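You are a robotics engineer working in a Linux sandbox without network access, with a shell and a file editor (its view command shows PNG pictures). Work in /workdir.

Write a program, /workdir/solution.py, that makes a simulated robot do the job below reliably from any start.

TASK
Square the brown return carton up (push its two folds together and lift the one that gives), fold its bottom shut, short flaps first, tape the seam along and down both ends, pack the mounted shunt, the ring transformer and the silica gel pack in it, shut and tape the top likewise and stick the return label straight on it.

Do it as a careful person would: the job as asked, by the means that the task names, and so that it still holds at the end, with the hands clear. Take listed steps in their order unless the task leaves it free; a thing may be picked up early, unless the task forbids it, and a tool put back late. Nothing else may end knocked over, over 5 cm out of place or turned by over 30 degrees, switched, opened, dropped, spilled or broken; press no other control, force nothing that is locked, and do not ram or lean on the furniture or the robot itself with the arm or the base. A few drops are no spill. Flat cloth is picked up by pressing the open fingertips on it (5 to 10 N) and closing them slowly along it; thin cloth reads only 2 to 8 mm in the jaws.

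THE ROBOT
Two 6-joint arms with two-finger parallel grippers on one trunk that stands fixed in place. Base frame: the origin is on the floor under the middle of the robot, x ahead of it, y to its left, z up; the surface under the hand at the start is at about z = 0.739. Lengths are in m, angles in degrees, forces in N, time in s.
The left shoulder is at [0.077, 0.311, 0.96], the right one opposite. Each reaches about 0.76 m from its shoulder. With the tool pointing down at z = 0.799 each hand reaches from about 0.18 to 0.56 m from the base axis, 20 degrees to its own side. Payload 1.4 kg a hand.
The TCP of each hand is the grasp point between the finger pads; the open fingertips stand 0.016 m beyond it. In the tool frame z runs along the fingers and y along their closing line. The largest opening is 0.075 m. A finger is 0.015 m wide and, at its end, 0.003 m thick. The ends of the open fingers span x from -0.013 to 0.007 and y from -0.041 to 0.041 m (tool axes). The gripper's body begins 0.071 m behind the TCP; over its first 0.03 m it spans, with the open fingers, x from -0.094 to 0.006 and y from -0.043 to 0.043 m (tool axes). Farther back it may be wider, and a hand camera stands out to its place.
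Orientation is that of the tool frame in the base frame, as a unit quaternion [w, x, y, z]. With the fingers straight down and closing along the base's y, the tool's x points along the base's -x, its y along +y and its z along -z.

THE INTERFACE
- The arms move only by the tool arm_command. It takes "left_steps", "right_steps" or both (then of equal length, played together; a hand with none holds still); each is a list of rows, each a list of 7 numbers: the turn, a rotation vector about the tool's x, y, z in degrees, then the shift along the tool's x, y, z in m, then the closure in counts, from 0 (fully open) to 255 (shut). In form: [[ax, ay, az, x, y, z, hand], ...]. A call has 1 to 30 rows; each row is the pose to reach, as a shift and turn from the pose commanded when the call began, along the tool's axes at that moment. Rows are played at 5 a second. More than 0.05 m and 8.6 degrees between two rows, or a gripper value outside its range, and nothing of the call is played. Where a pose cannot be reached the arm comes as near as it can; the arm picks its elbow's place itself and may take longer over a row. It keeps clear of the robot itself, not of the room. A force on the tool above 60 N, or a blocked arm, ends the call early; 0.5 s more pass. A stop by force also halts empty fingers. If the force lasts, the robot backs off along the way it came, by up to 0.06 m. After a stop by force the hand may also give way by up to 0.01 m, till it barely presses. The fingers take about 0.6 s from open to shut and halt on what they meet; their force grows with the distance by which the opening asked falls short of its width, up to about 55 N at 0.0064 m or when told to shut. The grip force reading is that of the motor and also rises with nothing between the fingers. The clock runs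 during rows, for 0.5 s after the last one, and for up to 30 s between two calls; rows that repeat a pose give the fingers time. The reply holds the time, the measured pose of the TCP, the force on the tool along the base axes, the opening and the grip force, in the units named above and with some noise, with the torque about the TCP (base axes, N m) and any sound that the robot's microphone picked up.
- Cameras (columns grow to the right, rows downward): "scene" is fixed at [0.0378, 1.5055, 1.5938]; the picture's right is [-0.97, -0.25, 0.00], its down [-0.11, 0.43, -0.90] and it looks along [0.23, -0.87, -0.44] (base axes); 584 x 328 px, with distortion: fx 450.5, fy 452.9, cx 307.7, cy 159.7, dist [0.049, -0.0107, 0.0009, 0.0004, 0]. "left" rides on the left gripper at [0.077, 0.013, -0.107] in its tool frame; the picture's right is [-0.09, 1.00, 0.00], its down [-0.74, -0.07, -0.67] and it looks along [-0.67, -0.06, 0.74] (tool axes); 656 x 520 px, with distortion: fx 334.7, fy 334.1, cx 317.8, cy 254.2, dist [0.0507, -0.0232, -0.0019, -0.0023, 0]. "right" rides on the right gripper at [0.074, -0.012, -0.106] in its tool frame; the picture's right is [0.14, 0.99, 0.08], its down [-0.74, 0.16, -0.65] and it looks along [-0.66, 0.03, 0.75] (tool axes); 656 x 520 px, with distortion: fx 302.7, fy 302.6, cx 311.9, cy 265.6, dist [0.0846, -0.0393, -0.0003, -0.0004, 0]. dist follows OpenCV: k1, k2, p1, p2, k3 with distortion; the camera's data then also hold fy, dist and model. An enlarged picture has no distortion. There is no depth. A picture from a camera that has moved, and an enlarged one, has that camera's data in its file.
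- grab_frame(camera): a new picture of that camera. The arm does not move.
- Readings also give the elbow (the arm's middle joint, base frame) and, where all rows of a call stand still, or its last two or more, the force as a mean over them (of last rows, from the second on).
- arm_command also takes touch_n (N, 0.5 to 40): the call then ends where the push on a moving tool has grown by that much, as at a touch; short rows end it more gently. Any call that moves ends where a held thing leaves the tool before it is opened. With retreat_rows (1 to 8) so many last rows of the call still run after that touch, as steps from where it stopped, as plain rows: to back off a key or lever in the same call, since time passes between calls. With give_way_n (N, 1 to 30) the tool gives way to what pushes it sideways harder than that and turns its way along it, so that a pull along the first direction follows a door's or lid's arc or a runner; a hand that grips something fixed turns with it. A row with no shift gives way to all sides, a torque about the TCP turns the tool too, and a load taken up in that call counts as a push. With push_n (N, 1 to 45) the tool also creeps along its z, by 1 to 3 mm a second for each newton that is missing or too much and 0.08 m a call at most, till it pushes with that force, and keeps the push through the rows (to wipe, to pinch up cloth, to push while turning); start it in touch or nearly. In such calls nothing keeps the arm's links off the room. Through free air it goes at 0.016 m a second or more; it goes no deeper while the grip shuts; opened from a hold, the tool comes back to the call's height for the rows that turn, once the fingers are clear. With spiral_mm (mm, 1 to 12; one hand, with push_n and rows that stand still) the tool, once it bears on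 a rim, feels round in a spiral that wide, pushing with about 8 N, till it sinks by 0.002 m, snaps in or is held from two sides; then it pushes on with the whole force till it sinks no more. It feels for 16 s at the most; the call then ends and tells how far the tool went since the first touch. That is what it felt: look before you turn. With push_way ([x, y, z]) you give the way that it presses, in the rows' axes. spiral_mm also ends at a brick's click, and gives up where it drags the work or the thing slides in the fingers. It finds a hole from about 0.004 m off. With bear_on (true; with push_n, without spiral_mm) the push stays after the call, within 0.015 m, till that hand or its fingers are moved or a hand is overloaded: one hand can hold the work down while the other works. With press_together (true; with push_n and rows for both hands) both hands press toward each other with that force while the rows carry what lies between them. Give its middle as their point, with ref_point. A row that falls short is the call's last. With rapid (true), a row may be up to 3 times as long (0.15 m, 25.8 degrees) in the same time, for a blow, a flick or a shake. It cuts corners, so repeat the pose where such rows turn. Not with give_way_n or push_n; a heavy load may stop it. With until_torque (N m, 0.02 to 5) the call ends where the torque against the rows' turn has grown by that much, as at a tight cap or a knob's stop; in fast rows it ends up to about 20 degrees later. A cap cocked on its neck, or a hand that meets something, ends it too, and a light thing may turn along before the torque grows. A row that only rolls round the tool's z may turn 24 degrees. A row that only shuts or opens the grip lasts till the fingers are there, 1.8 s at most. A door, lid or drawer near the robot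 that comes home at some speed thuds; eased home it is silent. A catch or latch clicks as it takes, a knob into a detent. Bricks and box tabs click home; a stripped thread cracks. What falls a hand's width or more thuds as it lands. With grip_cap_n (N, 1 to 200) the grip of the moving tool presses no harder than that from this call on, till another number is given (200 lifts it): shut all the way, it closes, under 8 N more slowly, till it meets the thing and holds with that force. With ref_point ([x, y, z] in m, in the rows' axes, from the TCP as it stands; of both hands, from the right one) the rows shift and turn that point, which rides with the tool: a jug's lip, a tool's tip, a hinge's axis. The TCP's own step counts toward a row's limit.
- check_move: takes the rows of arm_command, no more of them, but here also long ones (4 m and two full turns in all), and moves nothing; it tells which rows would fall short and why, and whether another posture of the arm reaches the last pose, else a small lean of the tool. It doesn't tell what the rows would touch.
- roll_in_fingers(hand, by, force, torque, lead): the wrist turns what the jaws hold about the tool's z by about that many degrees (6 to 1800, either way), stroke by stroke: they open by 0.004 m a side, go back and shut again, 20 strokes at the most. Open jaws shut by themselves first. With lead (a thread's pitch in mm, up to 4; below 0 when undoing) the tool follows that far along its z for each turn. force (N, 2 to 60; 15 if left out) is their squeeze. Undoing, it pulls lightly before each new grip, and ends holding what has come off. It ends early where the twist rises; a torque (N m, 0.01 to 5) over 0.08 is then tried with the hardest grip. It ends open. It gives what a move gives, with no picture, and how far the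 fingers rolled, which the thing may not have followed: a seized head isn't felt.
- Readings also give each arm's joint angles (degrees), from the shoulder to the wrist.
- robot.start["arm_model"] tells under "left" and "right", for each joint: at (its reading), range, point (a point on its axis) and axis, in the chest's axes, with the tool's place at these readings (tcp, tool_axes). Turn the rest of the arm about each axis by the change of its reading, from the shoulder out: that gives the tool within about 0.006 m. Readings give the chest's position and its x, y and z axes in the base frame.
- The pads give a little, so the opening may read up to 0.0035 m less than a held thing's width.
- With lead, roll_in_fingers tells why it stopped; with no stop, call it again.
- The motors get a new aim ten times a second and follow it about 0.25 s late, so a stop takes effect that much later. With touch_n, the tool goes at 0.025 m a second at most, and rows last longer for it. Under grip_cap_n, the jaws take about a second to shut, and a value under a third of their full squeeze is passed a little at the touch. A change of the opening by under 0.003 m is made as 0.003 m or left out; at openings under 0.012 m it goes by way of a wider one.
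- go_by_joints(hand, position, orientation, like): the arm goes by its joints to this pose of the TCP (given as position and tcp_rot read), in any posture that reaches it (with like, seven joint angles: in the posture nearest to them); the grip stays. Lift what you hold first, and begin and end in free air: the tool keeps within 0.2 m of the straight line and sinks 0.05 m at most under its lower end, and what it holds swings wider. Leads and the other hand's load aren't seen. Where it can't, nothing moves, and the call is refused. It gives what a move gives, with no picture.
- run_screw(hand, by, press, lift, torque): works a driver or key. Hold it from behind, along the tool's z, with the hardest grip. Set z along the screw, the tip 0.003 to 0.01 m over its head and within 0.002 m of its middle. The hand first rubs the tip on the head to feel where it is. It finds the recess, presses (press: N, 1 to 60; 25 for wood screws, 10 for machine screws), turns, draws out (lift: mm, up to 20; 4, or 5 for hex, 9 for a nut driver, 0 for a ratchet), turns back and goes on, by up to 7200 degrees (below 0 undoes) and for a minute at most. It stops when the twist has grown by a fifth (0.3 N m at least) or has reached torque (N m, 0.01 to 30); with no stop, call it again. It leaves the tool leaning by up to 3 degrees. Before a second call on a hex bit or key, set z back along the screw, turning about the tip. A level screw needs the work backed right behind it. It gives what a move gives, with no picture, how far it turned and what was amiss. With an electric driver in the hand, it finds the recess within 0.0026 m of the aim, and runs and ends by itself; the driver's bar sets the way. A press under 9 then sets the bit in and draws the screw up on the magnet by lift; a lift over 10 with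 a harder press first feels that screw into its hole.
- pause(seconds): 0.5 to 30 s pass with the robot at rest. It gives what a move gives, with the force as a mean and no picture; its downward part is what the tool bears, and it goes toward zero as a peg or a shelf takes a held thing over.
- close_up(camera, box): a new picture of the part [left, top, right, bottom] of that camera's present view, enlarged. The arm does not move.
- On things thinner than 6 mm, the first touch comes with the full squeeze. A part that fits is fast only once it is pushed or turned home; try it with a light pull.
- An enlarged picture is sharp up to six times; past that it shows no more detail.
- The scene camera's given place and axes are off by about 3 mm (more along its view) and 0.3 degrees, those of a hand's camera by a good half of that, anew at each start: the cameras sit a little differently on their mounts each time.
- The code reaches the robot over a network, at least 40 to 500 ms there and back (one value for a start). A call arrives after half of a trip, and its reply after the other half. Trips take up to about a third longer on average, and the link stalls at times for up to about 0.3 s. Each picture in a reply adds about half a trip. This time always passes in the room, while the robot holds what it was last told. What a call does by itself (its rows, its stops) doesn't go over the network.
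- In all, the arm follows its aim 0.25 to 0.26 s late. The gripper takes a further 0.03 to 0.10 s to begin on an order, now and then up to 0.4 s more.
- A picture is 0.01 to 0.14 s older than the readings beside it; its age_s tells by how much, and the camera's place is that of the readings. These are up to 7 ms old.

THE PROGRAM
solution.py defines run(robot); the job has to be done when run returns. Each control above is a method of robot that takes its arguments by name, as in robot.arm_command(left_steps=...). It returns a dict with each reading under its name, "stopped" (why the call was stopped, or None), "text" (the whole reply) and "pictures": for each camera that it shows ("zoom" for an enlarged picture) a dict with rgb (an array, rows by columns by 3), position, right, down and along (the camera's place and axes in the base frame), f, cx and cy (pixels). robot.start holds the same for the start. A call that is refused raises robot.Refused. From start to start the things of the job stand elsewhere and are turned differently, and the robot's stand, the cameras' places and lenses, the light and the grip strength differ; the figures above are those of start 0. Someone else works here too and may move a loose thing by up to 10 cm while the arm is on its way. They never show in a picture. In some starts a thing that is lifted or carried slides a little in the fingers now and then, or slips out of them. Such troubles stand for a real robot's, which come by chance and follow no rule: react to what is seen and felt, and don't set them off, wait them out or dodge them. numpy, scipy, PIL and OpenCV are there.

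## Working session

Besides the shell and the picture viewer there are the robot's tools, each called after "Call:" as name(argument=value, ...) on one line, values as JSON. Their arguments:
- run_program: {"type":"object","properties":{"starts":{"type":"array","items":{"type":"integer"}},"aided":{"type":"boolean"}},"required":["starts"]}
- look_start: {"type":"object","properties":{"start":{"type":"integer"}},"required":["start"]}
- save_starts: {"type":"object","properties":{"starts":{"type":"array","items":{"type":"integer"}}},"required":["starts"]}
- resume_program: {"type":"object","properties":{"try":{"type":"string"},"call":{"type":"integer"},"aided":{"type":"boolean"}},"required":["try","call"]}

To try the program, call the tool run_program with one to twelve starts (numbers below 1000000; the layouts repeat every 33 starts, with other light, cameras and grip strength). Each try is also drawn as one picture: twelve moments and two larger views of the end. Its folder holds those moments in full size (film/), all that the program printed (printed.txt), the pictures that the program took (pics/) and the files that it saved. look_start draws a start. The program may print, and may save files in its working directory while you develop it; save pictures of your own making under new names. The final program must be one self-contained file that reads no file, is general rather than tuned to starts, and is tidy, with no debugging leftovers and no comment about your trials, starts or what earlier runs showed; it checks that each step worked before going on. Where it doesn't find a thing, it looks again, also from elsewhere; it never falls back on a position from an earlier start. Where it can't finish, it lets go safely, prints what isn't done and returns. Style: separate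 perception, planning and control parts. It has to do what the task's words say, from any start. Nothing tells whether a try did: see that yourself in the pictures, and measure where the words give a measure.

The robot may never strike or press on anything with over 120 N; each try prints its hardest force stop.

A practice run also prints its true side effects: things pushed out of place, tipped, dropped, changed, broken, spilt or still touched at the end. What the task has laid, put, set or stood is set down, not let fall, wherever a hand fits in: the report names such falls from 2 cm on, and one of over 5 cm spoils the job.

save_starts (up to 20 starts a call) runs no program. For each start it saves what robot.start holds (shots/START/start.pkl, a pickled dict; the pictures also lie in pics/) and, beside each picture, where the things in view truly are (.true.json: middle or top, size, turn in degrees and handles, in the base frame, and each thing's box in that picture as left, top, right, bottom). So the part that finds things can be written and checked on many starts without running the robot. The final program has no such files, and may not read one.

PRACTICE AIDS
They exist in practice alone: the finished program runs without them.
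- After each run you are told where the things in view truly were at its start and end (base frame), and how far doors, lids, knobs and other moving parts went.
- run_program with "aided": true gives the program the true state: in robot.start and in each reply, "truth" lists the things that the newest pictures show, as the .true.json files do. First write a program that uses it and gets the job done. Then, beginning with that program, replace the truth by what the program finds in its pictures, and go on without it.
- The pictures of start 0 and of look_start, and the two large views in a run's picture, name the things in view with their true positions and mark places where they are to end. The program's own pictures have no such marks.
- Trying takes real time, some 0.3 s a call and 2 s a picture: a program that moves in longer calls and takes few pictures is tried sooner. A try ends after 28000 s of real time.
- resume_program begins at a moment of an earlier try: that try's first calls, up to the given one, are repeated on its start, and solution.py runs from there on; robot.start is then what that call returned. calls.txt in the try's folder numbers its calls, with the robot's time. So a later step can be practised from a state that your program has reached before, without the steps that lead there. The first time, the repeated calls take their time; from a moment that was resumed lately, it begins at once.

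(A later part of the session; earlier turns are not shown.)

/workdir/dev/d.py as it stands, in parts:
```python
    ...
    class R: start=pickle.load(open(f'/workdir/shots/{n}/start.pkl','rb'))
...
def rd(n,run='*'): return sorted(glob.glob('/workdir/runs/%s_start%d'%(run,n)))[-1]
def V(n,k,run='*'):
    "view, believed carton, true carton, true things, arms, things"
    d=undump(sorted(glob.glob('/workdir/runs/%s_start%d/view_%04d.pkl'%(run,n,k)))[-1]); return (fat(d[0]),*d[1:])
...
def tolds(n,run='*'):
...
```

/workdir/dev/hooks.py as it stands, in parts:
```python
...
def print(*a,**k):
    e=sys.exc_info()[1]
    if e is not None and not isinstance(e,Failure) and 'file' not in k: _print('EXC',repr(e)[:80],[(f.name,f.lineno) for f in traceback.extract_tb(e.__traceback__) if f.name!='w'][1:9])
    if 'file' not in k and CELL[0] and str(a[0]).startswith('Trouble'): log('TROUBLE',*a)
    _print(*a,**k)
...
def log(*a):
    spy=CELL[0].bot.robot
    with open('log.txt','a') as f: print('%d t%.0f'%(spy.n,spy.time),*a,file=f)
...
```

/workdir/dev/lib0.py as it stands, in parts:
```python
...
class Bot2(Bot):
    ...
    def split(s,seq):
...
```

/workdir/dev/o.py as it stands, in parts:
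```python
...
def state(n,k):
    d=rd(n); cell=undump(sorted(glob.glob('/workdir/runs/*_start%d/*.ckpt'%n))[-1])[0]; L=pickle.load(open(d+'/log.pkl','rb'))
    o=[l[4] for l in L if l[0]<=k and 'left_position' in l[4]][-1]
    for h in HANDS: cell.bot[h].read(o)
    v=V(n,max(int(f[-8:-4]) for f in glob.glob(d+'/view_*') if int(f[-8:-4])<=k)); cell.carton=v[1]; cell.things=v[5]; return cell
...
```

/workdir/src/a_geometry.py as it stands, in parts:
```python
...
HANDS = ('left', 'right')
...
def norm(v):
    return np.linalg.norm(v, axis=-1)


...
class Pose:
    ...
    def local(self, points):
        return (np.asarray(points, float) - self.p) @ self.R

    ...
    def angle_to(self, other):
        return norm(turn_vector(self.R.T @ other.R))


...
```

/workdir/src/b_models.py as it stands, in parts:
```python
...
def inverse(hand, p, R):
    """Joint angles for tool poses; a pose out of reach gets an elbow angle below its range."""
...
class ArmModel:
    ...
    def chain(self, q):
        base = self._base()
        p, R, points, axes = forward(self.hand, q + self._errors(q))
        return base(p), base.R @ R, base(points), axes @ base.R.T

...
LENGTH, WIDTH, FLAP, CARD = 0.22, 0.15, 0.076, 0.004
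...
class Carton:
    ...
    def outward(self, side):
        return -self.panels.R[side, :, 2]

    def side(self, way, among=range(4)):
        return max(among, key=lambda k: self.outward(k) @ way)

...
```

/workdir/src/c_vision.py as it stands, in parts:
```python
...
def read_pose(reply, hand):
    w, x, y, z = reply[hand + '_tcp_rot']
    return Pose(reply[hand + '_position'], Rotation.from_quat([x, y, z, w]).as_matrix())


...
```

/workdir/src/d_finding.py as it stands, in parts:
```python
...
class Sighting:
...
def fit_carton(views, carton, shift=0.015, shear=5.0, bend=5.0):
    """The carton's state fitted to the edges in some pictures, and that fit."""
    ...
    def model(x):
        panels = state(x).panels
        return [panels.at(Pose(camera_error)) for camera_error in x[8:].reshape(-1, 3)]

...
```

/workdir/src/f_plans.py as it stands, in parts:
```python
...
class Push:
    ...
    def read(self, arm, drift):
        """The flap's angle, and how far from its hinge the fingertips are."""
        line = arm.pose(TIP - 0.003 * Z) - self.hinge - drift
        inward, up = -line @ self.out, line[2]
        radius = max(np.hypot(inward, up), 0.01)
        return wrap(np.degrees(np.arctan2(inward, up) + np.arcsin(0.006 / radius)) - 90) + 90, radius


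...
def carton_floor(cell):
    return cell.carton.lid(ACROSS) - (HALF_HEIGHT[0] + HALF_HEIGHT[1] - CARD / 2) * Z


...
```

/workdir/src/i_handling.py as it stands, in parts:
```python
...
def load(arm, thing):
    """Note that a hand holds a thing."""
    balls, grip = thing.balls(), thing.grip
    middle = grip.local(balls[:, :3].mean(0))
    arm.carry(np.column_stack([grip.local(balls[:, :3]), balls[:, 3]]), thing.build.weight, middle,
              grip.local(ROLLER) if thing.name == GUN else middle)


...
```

View /workdir/dev/m.png

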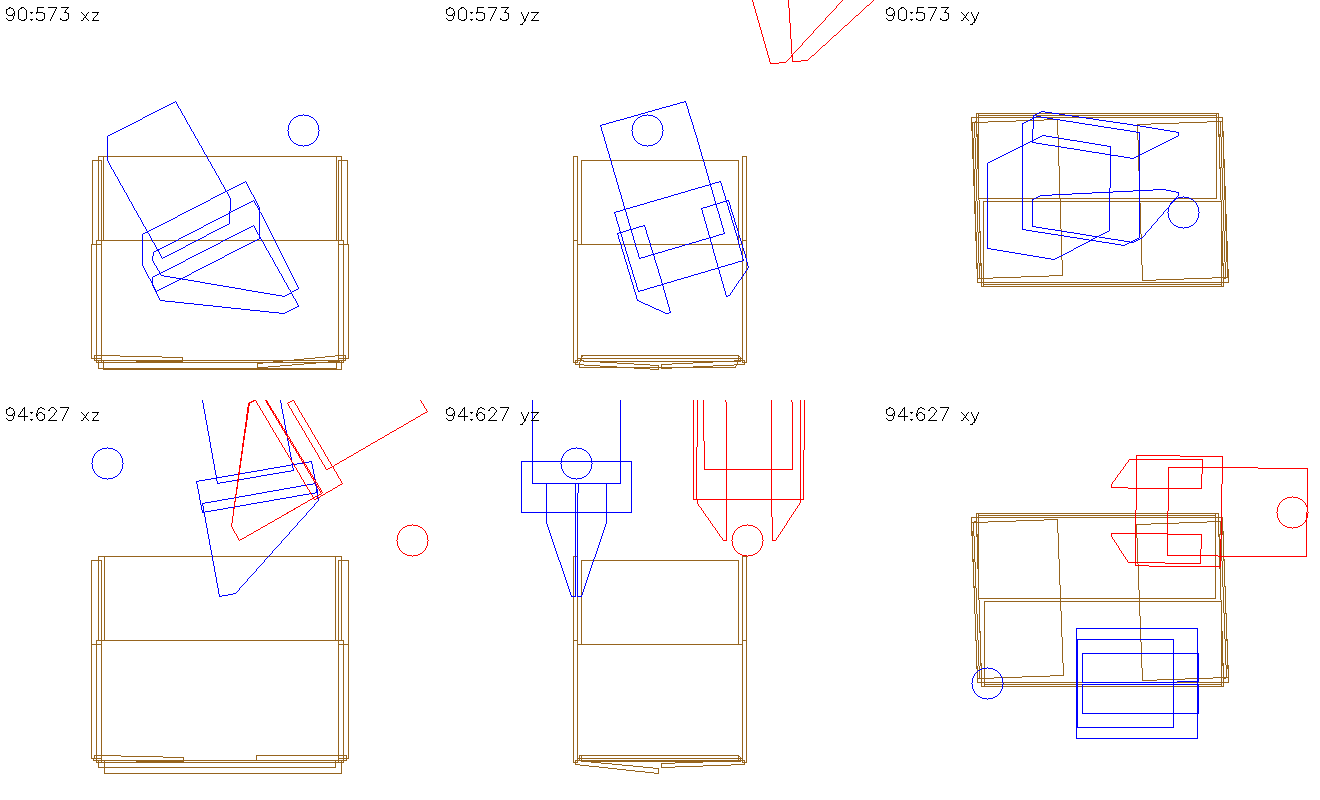

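```bash
cd /workdir && sed -n '/^def carton_walls/,/^class LabelPlan/p' src/f_plans.py; cat > /tmp/a.py <<'E'
exec(open('/workdir/dev/o.py').read().split("if __name__")[0])
for n in (67,69,70,71,74,75,77,87,90,92,94):
  seen=0
  for k,f,st,kw,o in pickle.load(open(rd(n)+'/log.pkl','rb')):
    if st[-4:-1]==['pack','go','move'] and seen<3:
        seen+=1; c=state(n,k); a=c.bot['left']; p,R,pts,ax=a.model.chain(a.q); ce,up=pts[4],ax[4]
        v=V(n,k-1); t=fit_carton([v[0]],c.carton,.008,2,3)[0]; side=t.side(up,(0,2)); P=t.panels; i=8+side; top=P.C[i]+P.R[i,:,1]*FLAP/2-t.outward(side)*.002; out=t.outward(side)
        d=((top-ce)@out)/(up@out); print(n,k,'s %.0f'%(1e3*(p-ce)@R[:,2]),'flap at up %.0f, axis above top %.0f'%(d*1e3,((ce+d*up)[2]-top[2])*1e3),'tip',(carton_floor(c).local(p)*1e3).round(),(R[:,2]@carton_floor(c).R).round(2),[x for x in o if 'leant' in x])
E
python3 /tmp/a.py
```

```text
def carton_walls(cell):
    return cell.carton.panels[[0, 1, 2, 3, 8, 9, 10, 11]]


def carton_floor(cell):
    return cell.carton.lid(ACROSS) - (HALF_HEIGHT[0] + HALF_HEIGHT[1] - CARD / 2) * Z


SLOTS = {SHUNT: (-.035, .05), RING: (.07, -.012), SILICA: (-.015, -.02)}


def plan_packing(cell, thing, grips):
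    """How well each grip can put a thing into the carton, near its slot and beside the others, and the tool's pose."""
    floor, balls, slot = carton_floor(cell), thing.balls(), SLOTS[thing.name]
    x, y, lean, roll, yaw = grid(np.linspace(-.025, .025, 11), np.linspace(0, -.024, 7) * np.sign(slot[1]),
                                 range(5, 31, 5), (0, 6, 12, 18), (0, 180))
    tools = floor * tips(vectors(slot[0] + x, slot[1] + y, .012), rot(X, roll) @ rot(Z, yaw) @ frame(-Z, x=X) @ rot(Y, lean), 0)
    options = Options(cell.bot[thing.hand], Pose.row([tools + 0.215 * Z + 0.015 * unit(arm_base(thing.hand) - floor.p) * [1, 1, 0], tools]), cell.room('carton', 'table', thing.name),
                      carton_walls(cell), roll / 36 + np.abs(y) / (0.008 if thing.name == SHUNT else 0.015), thing.width() + 0.01, keep=len(x) // 12)
    tools = tools[options.index][:, None]
    places = tools * grips.held[:grips.square].inverse()
    rise = floor.p[2] - places[:, :, None](thing.build.boxes.corners().reshape(-1, 3) * thing.scale)[..., 2].min(2)
    beside, inside = ((boxes.distance(places[:, :, None](balls[:, :3])) - balls[:, 3]).min(2) for boxes in (cell.contents(), cell.carton.panels[:4]))
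    pitch = np.abs(places.R[..., 2] @ floor.R[:, 0])
    scores = options.score[:, None] + 2 * merit(beside + 0.003, 0.012) + np.minimum(inside, 0) / 0.006
    scores -= 10 * pitch + np.abs(floor.local(places.p)[..., 0] - slot[0]) / 0.018
    scores = np.where((pitch < 0.2) & grips.possible[:grips.square] & (options.margins[:, :1] > 3), scores, -np.inf)
    k = np.arange(len(grips.cost)) % grips.square
    best = scores.argmax(0)[k]
    return scores[best, k], tools[best, 0] + np.outer(rise[best, k], Z)


def plan_descent(cell, hand, pose, opening):
    """A way down into the carton that keeps as far from its walls as can be."""
    balls = np.vstack([gripper_balls(opening), cell.bot[hand].load_balls])
    x, y = grid(*[np.linspace(-.036, .036, 25)] * 2)
    way = [pose]
    for height in (0.02, 0.045, 0.075, 0.11, 0.15, 0.215):
        poses = pose + vectors(x, y, height)
        q = cell.bot[hand].model.joints(poses)
        centres, radii = arm_balls(cell.bot[hand].model, q, balls)
        gap = np.minimum(((carton_walls(cell) + cell.contents()).distance(centres) - radii).min(1), 0.02)
        way.append(poses[np.argmax(gap + np.minimum(joint_margin(q), 4) - 0.15 * norm((poses.p - way[-1].p)[:, :2]))])
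    return way[::-1]


class LabelPlan:
67 661 s 166 flap at up 100, axis above top 36 tip [-23.  23.  49.] [-0.26  0.3  -0.92] []
67 683 s 166 flap at up 101, axis above top -4 tip [64. -6. 50.] [ 0.5   0.09 -0.86] []
67 717 s 166 flap at up 108, axis above top 34 tip [  0. -10.  45.] [ 0.08  0.1  -0.99] []
69 449 s 166 flap at up 102, axis above top 35 tip [-21.  21.  46.] [-0.24  0.29 -0.93] []
69 471 s 166 flap at up 101, axis above top -4 tip [56. -4. 55.] [ 0.5   0.09 -0.86] []
69 505 s 166 flap at up 100, axis above top 36 tip [ -4. -11.  47.] [-0.09  0.1  -0.99] []
70 501 s 166 flap at up 97, axis above top 31 tip [-22.  25.  44.] [-0.26  0.28 -0.92] []
70 525 s 166 flap at up 102, axis above top -13 tip [60. -8. 43.] [ 0.48  0.08 -0.88] []
70 576 s 166 flap at up 97, axis above top 22 tip [-25.  -6.  47.] [-0.25  0.1  -0.96] []
71 515 s 166 flap at up 100, axis above top 42 tip [-12.  24.  46.] [-0.17  0.3  -0.94] []
71 541 s 166 flap at up 83, axis above top 15 tip [52. 16. 66.] [ 0.47  0.17 -0.87] ['the left forearm leant on something, up to 5 N']
71 649 s 166 flap at up 93, axis above top 15 tip [-40.  -8.  48.] [-0.34  0.09 -0.94] []
74 639 s 166 flap at up 98, axis above top 31 tip [-24.  27.  45.] [-0.25  0.29 -0.92] []
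74 668 s 166 flap at up 111, axis above top -4 tip [ 58. -10.  47.] [ 0.52  0.16 -0.84] []
74 691 s 166 flap at up 127, axis above top 41 tip [  2. -15.  50.] [ 0.21  0.2  -0.96] []
75 429 s 166 flap at up 95, axis above top 38 tip [-25.  30.  52.] [-0.26  0.31 -0.91] []
75 464 s 166 flap at up 108, axis above top 2 tip [55. -2. 47.] [ 0.47  0.17 -0.86] []
77 444 s 166 flap at up 104, axis above top 34 tip [-24.  20.  45.] [-0.25  0.28 -0.93] []
77 466 s 166 flap at up 90, axis above top 20 tip [54. 14. 68.] [ 0.48  0.17 -0.86] ['the left forearm leant on something, up to 6 N']
77 502 s 166 flap at up 112, axis above top 12 tip [-35. -18.  47.] [-0.34  0.1  -0.93] []
87 471 s 166 flap at up 102, axis above top 35 tip [-9. 21. 39.] [-0.16  0.27 -0.95] []
87 541 s 166 flap at up 102, axis above top 14 tip [-36. -15.  49.] [-0.34  0.09 -0.94] []
90 547 s 166 flap at up 100, axis above top 36 tip [-24.  26.  49.] [-0.26  0.29 -0.92] []
90 572 s 166 flap at up 97, axis above top 27 tip [59. 16. 72.] [ 0.48  0.19 -0.86] ['the left forearm leant on something, up to 6 N']
90 599 s 166 flap at up 94, axis above top 26 tip [60. 18. 71.] [ 0.48  0.2  -0.85] ['the left forearm leant on something, up to 6 N']
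92 471 s 166 flap at up 98, axis above top 33 tip [-23.  24.  45.] [-0.25  0.29 -0.92] []
92 501 s 166 flap at up 95, axis above top 24 tip [52. 16. 69.] [ 0.47  0.18 -0.86] ['the left forearm leant on something, up to 6 N']
92 528 s 166 flap at up 116, axis above top -1 tip [58. -3. 51.] [ 0.49  0.17 -0.86] []
94 561 s 166 flap at up 98, axis above top 37 tip [-23.  29.  49.] [-0.26  0.3  -0.92] []
94 585 s 166 flap at up 97, axis above top -3 tip [53. -7. 41.] [ 0.39  0.08 -0.92] []
94 608 s 166 flap at up 101, axis above top 37 tip [-10.  -5.  52.] [-0.16  0.11 -0.98] []
```

```bash
cd /workdir && cat > /tmp/a.py <<'E'
exec(open('/workdir/dev/d.py').read())
for n in (67,69,70,71,74,75,77,87,90,92,94):
    T=tolds(n); bad={h:0 for h in HANDS}; out=[]; rel=[]
    for k,f,st,kw,o in pickle.load(open(rd(n)+'/log.pkl','rb')):
        for h in HANDS:
            if h+'_steps' not in kw: continue
            t=T[k][0][h]; P=read_pose(o,h); e=np.abs(inverse(h,t.p,t.R)-inverse(h,P.p,P.R)).max()
            if 'follow' in st and len(kw[h+'_steps'])<30:
                if e>2.3 and not bad[h]: out.append('%d%s%.1f'%(k,h[0],e))
                if e<=2.3 and bad[h]: out[-1]+='-%d'%k
                bad[h]=e>2.3
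            if st[-1]=='grip' and (t.angle_to(P)>2.4 or 'reach' in o['text']): rel.append('%d%s %s %.0fmm %.1f%s'%(k,h[0],st[-2][:6],1e3*norm(t.p-P.p),t.angle_to(P),'!'*('out of reach' in o['text'])))
    print(n,*out,'|',', '.join(rel))
E
python3 /tmp/a.py | cut -c1-520
```

```text
67 429r2.7-435 454r5.7-508 538r3.2-591 911r3.6-959 1027r2.7-1033 | 106l let_go 12mm 2.6, 160l let_go 12mm 2.5, 267r pinch 40mm 6.9, 294l approa 10mm 2.4, 626r lead_b 13mm 2.7, 664l set_do 21mm 3.0, 986r lay_la 18mm 3.5
69 98r3.0-125 343r4.4-393 447l2.7-454 701r3.2 720l2.6-742-751 811l2.9-818 | 168r pinch 38mm 7.1, 425l pinch 20mm 4.2, 452l set_do 15mm 3.0, 778r lay_la 13mm 2.8
70 395r4.6-446 499l2.4-506 523l3.5-530 795r5.5-843 | 145r pinch 38mm 7.2, 150r lead_b 16mm 4.1, 504l set_do 28mm 4.6, 722r lead_b 7mm 2.8
71 292r4.1-298 318r3.2-371 401r5.2-460 539l2.5-546 595l39.2-601 945r4.9-997 1007l3.2-1009 1076r4.7 | 115r pinch 39mm 7.0, 237r approa 12mm 2.6, 544l set_do 59mm 12.1, 598l let_go 201mm 44.4, 993r set_do 14mm 2.7, 1021r lay_la 21mm 3.4, 1079r set_do 27mm 3.3!
74 119r2.7-145 153r2.9-181 189r2.7-217 225r2.4-253 491r4.4-498 518r5.0-568 644l13.5 888r4.4-948 979r3.1-1036 1067r4.7-1118 1209r2.3-1212 | 311r pinch 38mm 6.8, 419r approa 11mm 2.6, 486l let_go 61mm 6.4, 642l set_do 34mm 6.1!, 656l pick 26mm 6.3, 671l set_do 5mm 5.6, 680l pick 27mm 6.0, 686l pick 20mm 5.3, 694l set_do 5mm 6.4, 703l approa 25mm 5.9, 709l pinch 10mm 7.2, 718l lead_b 17mm 5.5, 731l approa 30mm 6.5, 751l approa 41mm 4.6, 755l pinch 11mm 6.3, 771l fold_s 17mm 5.5, 778l approa 41mm 5.3, 782l pinch 22mm 6
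75 304r4.6-354 451l3.0-456 462l3.9-536 728r4.5-773 | 131r pinch 42mm 7.5, 177r approa 8mm 2.5, 238r approa 10mm 2.4, 432l set_do 31mm 4.5, 467l set_do 13mm 3.0!, 483l pick 30mm 3.4, 488l set_do 25mm 3.7, 496l pick 28mm 3.5, 532l lead_b 41mm 5.5, 534r lead_b 18mm 4.4
77 272r3.4-278 292r5.1-345 442l2.4-449 658l2.3-675 761r2.3-768 849r3.7-855 | 125r pinch 43mm 7.4, 447l set_do 14mm 2.4, 469l set_do 58mm 11.3
87 369r4.8-419 469l3.3-520 734r5.1-786 864r2.6-870 | 150r pinch 42mm 7.4, 170r lead_b 5mm 2.6, 450l pinch 19mm 3.7, 474l set_do 14mm 3.4!, 484l pick 17mm 3.9, 496l pick 8mm 4.1, 544l set_do 20mm 2.5
90 421r5.7-475 570l2.6-579 597l2.5-606 678l2.4-688 897r4.7-945 | 222r pinch 40mm 7.3, 227r lead_b 18mm 3.5, 344r approa 9mm 2.4, 550l set_do 30mm 4.6, 972r lay_la 14mm 2.8
92 350r2.8-402 455l2.7-461 469l2.6-476 499l2.6-509 526l2.9-533 759r4.5 777l2.6-797-806 890r2.3-896 | 123l let_go 13mm 2.9, 169r pinch 42mm 7.6, 189r lead_b 12mm 2.9, 215r approa 9mm 2.5, 276r approa 12mm 2.4, 434l pinch 22mm 4.1, 474l set_do 26mm 4.1, 836r lay_la 19mm 3.5
94 449r3.6-505 583l3.8-590 731r2.7-740 840r4.8-889 898r2.5-901 966r2.3-970 978r3.3-984 | 134l let_go 11mm 2.7, 221r pinch 38mm 7.1, 241r lead_b 11mm 2.7, 540l pinch 19mm 3.3, 564l set_do 21mm 3.5, 588l set_do 18mm 2.8, 770r lead_b 4mm 2.5
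```

```bash
cd /workdir && wc -l src/*.py && cat src/g_control.py
```

```text
   188 src/a_geometry.py
   272 src/b_models.py
   260 src/c_vision.py
   322 src/d_finding.py
   135 src/e_planning.py
   547 src/f_plans.py
   287 src/g_control.py
   210 src/h_workcell.py
   160 src/i_handling.py
   355 src/j_carton.py
   130 src/k_job.py
  2866 total
# ======================================================================== control: soft arms in true coordinates

JOINT_BIAS = np.array([0, .1, .14, 0, 0, 0])
OPEN, SHUT = 0, 255


def friction_band(q):
    """Degrees by which each joint trails its command; friction grows with the weight that a joint bears."""
    reach = 0.26 * (sind(q[1]) + cosd(q[1] + q[2] - 104)) + 0.1 * sind(q[1] + q[2] + q[3])
    return np.array([.34, .55 + 1.4 * abs(reach), .74, .5 + .7 * abs(sind(q[1] + q[2] + q[3])), .68, .6])


def closure(opening):
    return int(np.clip(round(255 * (1 - opening / FULL_OPENING)), 0, 255))


class Step:
    """A tool pose to reach, with the closure and the force that the tool is to exert there (None: as before)."""

    def __init__(self, pose, grip=None, force=None):
        self.pose, self.grip, self.force = pose, grip, force


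class Arm:
    """One arm's state: its readings, the pose it was told, and the true pose and force that this aims at."""

    def __init__(self, hand, model, reply):
        self.hand, self.model, self.q, self.drag = hand, model, None, np.zeros(6)
        self.read(reply)
        self.told, self.aim, self.grip = read_pose(reply, hand), self.q, closure(self.opening)
        self.force, self.spring = np.zeros(3), np.zeros(6)
        self.bearing, self.adrift, self.idle, self.squeeze = False, True, True, 200
        self.carry()

    def carry(self, balls=np.zeros((0, 4)), weight=0.0, middle=np.zeros(3), point=np.zeros(3)):
        """Note what the hand holds: its shape, weight and middle, and the point that it works with (tool frame)."""
        self.load_balls, self.weight, self.middle, self.point = balls, weight, middle, point

    def halt(self, told):
        """A stop of either arm takes the tension out of both."""
        self.told, self.aim, self.force, self.spring, self.adrift = told, self.q, np.zeros(3), np.zeros(6), True

    def read(self, reply):
        pose = read_pose(reply, self.hand)
        before, self.q = self.q, inverse(self.hand, pose.p, pose.R)
        if before is not None:
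            self.drag = np.where(np.abs(self.q - before) > 0.3, np.sign(self.q - before), self.drag)
        self.opening, self.felt = reply[self.hand + '_grip_width'], np.array(reply[self.hand + '_force'])

    @property
    def pose(self):
        return self.model.tool(self.q)

    @property
    def goal(self):
        return self.model.tool(self.aim)

    def told_joints(self):
        return inverse(self.hand, self.told.p, self.told.R)

    def tool_balls(self):
        return np.vstack([gripper_balls(self.opening), self.load_balls])

    def balls(self):
        centres, radii = arm_balls(self.model, self.q[None], self.tool_balls())
        return centres[0], radii

    def keep_out(self):
        """Balls round the arm where it is, and where it has been told to be: the robot keeps the other arm off these."""
        (centres, radii), (told, told_radii) = self.balls(), arm_balls(self.model.as_read(), self.told_joints(), np.zeros((0, 4)))
        return np.vstack([centres, told]), np.concatenate([radii, told_radii])

    def twist(self, q, force, point):
        """How far the joints' springs are wound up by a force at a point of the tool."""
        p, R, points, axes = self.model.chain(q)
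        torque = (np.cross((p + R @ point)[..., None, :] - points, force[..., None, :]) * axes).sum(-1)
        return np.degrees(torque / JOINT_STIFFNESS)

    def exerted(self):
        """The force that the joints' springs put on the working point."""
        per_newton = self.twist(np.tile(self.q, (3, 1)), np.eye(3), self.point).T
        wound = self.told_joints() - self.q + JOINT_BIAS - self.twist(self.q, self.weight * Z, self.middle)
        band = friction_band(self.q)
        return np.linalg.lstsq(per_newton / band[:, None], wound / band - self.drag, rcond=None)[0]

    def sample(self, steps, counts):
        """Joint angles, closures and forces of the rows that lead through these steps."""
        poses, grips, forces, pose, grip, force = [], [], [], self.goal, self.grip, self.force
        for step, count in zip(steps, counts):
            grip = grip if step.grip is None else step.grip
            new_force = force if step.force is None else np.asarray(step.force, float)
            for share in np.arange(1, count + 1) / count:
                poses.append(pose.towards(step.pose, share))
                grips.append(grip)
                forces.append(force + share * (new_force - force))
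            pose, force = step.pose, new_force
        q = self.model.joints(poses)
        if np.any((q < JOINT_LOW) | (q > JOINT_HIGH)):
            raise Failure('a pose is out of the %s arm\'s reach' % self.hand)
        return q, grips, np.array(forces)

    def lead(self, q, forces):
        """Joint angles to ask for, so that the arm gets to q against its friction and exerts these forces."""
        springs = self.twist(q, forces, self.point) + self.twist(q, self.weight * Z, self.middle)
        at = self.aim if self.bearing else self.q
        slack = np.clip(self.told_joints() - self.spring - at + JOINT_BIAS, -friction_band(at), friction_band(at))
        asked = []
        for target in q:
            moves = np.abs(target - at) > 0.12
            slack = np.where(moves, friction_band(target) * np.sign(target - at), 0.75 * slack)
            at = np.where(moves, target, at)
            asked.append(at + slack - JOINT_BIAS)
        return np.clip(asked + springs, JOINT_LOW + 0.3, JOINT_HIGH - 0.3), springs


class Control:
    """Moves the arms and takes pictures."""

    def __init__(self, robot):
        self.robot, self.calibration = robot, Calibration(robot.start)
        self.arms = {h: Arm(h, self.calibration.arms[h], robot.start) for h in HANDS}
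        self.hues, self.sounds = {}, ''

    def __getitem__(self, hand):
        return self.arms[hand]

    def _take(self, reply):
        for arm in self.arms.values():
            arm.read(reply)
        self.sounds += str(reply.get('heard', ''))
        return reply

    def _rows(self, asked, grips):
        """Tool poses for these joint angles, with more rows put in where a step would be too long."""
        rows, last = {h: [] for h in asked}, {h: self[h].told for h in asked}
        poses = {h: [Pose(p, R) for p, R in zip(*forward(h, q)[:2])] for h, q in asked.items()}
        for k in range(len(next(iter(asked.values())))):
            parts = 1 + int(max(max(norm(poses[h][k].p - last[h].p) / 0.048, last[h].angle_to(poses[h][k]) / 8.3)
                                for h in asked))
            for h in asked:
                rows[h] += [(last[h].towards(poses[h][k], (j + 1) / parts), grips[h][k], k) for j in range(parts)]
                last[h] = poses[h][k]
        return rows

    def _play(self, plans, hold=1, **options):
        """Play rows of (joint angles, closures, forces) for one or both hands. Tells whether they ran to the end."""
        asked, springs, grips = {}, {}, {}
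        for h, (q, grip, force) in plans.items():
            asked[h], springs[h] = self[h].lead(q, force)
            grips[h] = grip
        rows = {h: r + r[-1:] * hold for h, r in self._rows(asked, grips).items()}
        for first in range(0, len(next(iter(rows.values()))), 30):
            part = {h: r[first:first + 30] for h, r in rows.items()}
            steps = {h + '_steps': [[*map(float, turn_vector(self[h].told.R.T @ pose.R)),
                                     *map(float, self[h].told.local(pose.p)), int(grip)] for pose, grip, _ in r]
                     for h, r in part.items()}
            before = {h: read_pose_of(arm) for h, arm in self.arms.items()}
            reply = self._take(self.robot.arm_command(**steps, **options))
            short = re.search(r'(\w+) hand out of reach\D*(\d+)', reply['text'])
            for h, r in part.items():
                arm, last = self[h], r[int(short.group(2)) - 1 if short else -1]
                arm.told, arm.grip, k = self._stop_place(arm, r, reply) if reply['stopped'] else last
                arm.aim, arm.force, arm.spring = plans[h][0][k], plans[h][2][k], springs[h][k]
            if reply['stopped']:
                for h, arm in self.arms.items():
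                    arm.halt(arm.told if h in part else before[h])
                if 'touch_n' in options:
                    return False
                raise Failure('a move was stopped: ' + reply['stopped'])
            if short:
                self[short.group(1)].adrift = True
                raise Failure('the %s arm fell short' % short.group(1))
        return True

    @staticmethod
    def _stop_place(arm, rows, reply):
        """After a stop the robot keeps the point of the rows' line that is nearest to where the tool is."""
        found = re.search(r'row (\d+)', reply['stopped'])
        played = rows[:int(found.group(1))] if found else rows
        if 'the measured one' in reply['stopped']:
            return (read_pose(reply, arm.hand), *played[-1][1:])
        at, options = read_pose(reply, arm.hand).p, []
        for before, (pose, grip, k) in zip([arm.told] + [row[0] for row in played], played):
            line = pose.p - before.p
            share = np.clip((at - before.p) @ line / (line @ line + 1e-12), 0, 1)
            options.append((before.towards(pose, share), grip, k))
        return min(options[::-1], key=lambda option: norm(option[0].p - at))

    def move(self, ways, pace=0.015, hold=1, **options):
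        """Move in straight lines, `pace` metres a row. `ways` gives each hand equally many poses or steps."""
        ways = {h: [s if isinstance(s, Step) else Step(s) for s in way] for h, way in ways.items()}
        counts = []
        for h, way in ways.items():
            poses = [self[h].goal] + [s.pose for s in way]
            forces = list(itertools.accumulate([s.force for s in way], lambda a, b: a if b is None else b,
                                               initial=self[h].force))
            counts.append([max(norm(b.p - a.p) / pace, a.angle_to(b) / min(6, 300 * pace), norm(np.subtract(g, f)) / 2, 1)
                           for a, b, f, g in zip(poses, poses[1:], forces, forces[1:])])
        counts = np.ceil(np.max(counts, 0) - 1e-6).astype(int)
        return self._play({h: self[h].sample(way, counts) for h, way in ways.items()}, hold, **options)

    def go(self, hand, *way, **options):
        return self.move({hand: way}, **options)

    def settle(self, hand, pose=None, within=0.0015, tries=3):
        """Go to a pose in free air and correct what is left."""
        pose = pose or self[hand].goal
        for _ in range(tries):
            if norm(self[hand].pose.p - pose.p) < within and norm(self[hand].goal.p - pose.p) < within:
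                break
            self.go(hand, pose, pace=0.006)

    def touch(self, hand, way, distance, force=3.0):
        """Move along a direction until the tool meets something. Tells whether it did."""
        start = self[hand].goal
        self.go(hand, start + 0.005 * way, pace=0.003, hold=0)
        return not self.go(hand, start + distance * way, pace=0.004, hold=0, touch_n=force)

    def follow(self, hand, way):
        """Go along a way given by joint angles."""
        rows = []
        for a, b in zip(way, way[1:]):
            line = forward(hand, np.linspace(a, b, 9))
            length = norm(np.diff(line[0], axis=0)).sum()
            count = int(max(length / 0.036, norm(b - a) / 7.5)) + 1
            rows += list(np.linspace(a, b, count + 1)[1:])
        before = rows[-2] if len(rows) > 1 else way[0]
        rows[-1:] = [before + share * (rows[-1] - before) for share in (0.55, 0.87, 1)]
        arm = self[hand]
        arm.bearing = False
        self.anchor(hand)
        self._play({hand: (np.array(rows), [arm.grip] * len(rows), np.tile(arm.force, (len(rows), 1)))})
        self.anchor(hand)

    def anchor(self, hand):
        """Make the commanded pose exactly known again, in free air. Where the robot refuses, it is left for later."""
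        arm = self[hand]
        if arm.adrift:
            x, y, z, w = (float(c) for c in Rotation.from_matrix(arm.told.R).as_quat())
            with contextlib.suppress(self.robot.Refused):
                self._take(self.robot.go_by_joints(hand=hand, position=[float(c) for c in arm.told.p], orientation=[w, x, y, z]))
                arm.adrift = False

    def grip(self, hand, value, squeeze=200):
        """Set the closure, and the most newtons that the fingers may press with. Gives their opening."""
        arm = self[hand]
        if (value, squeeze) != (arm.grip, arm.squeeze):
            options = {} if squeeze == arm.squeeze else {'grip_cap_n': squeeze}
            arm.grip, arm.squeeze = value, squeeze
            self._take(self.robot.arm_command(**{hand + '_steps': [[0.0] * 6 + [int(value)]] * 3}, **options))
        return arm.opening

    def pause(self, seconds=0.5):
        self._take(self.robot.pause(seconds=seconds))

    def look(self, camera, box=None):
        """A new picture, or an enlarged part of one, with the robot's own parts marked as hidden."""
        if box is None:
            picture = self.robot.grab_frame(camera=camera)['pictures'][camera]
        else:
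            picture = self.robot.close_up(camera=camera, box=[int(c) for c in box])['pictures']['zoom']
        return self.view(camera, picture, box is not None)

    def view(self, camera, picture, enlarged=False):
        joints, given = None, camera_pose(picture)
        if camera == 'scene':
            pose = self.calibration.camera(camera) * self.calibration.scene_given.inverse() * given
        else:
            arm = self[camera]
            tool = read_pose_of(arm) if enlarged else given * arm.model.mount.inverse()
            joints = inverse(camera, tool.p, tool.R)
            pose = self.calibration.camera(camera, joints) * (tool * arm.model.mount).inverse() * given
        view = View(camera, picture, pose, joints)
        for hand, arm in self.arms.items():
            if hand == camera:
                for hull in gripper_hulls(arm.opening):
                    view.hide(arm.model.tool(joints)(hull))
            else:
                view.hide_balls(*arm.balls())
        view.balance(*self.hues.get(camera, ()))
        return view


def read_pose_of(arm):
    return Pose(*forward(arm.hand, arm.q)[:2])
```

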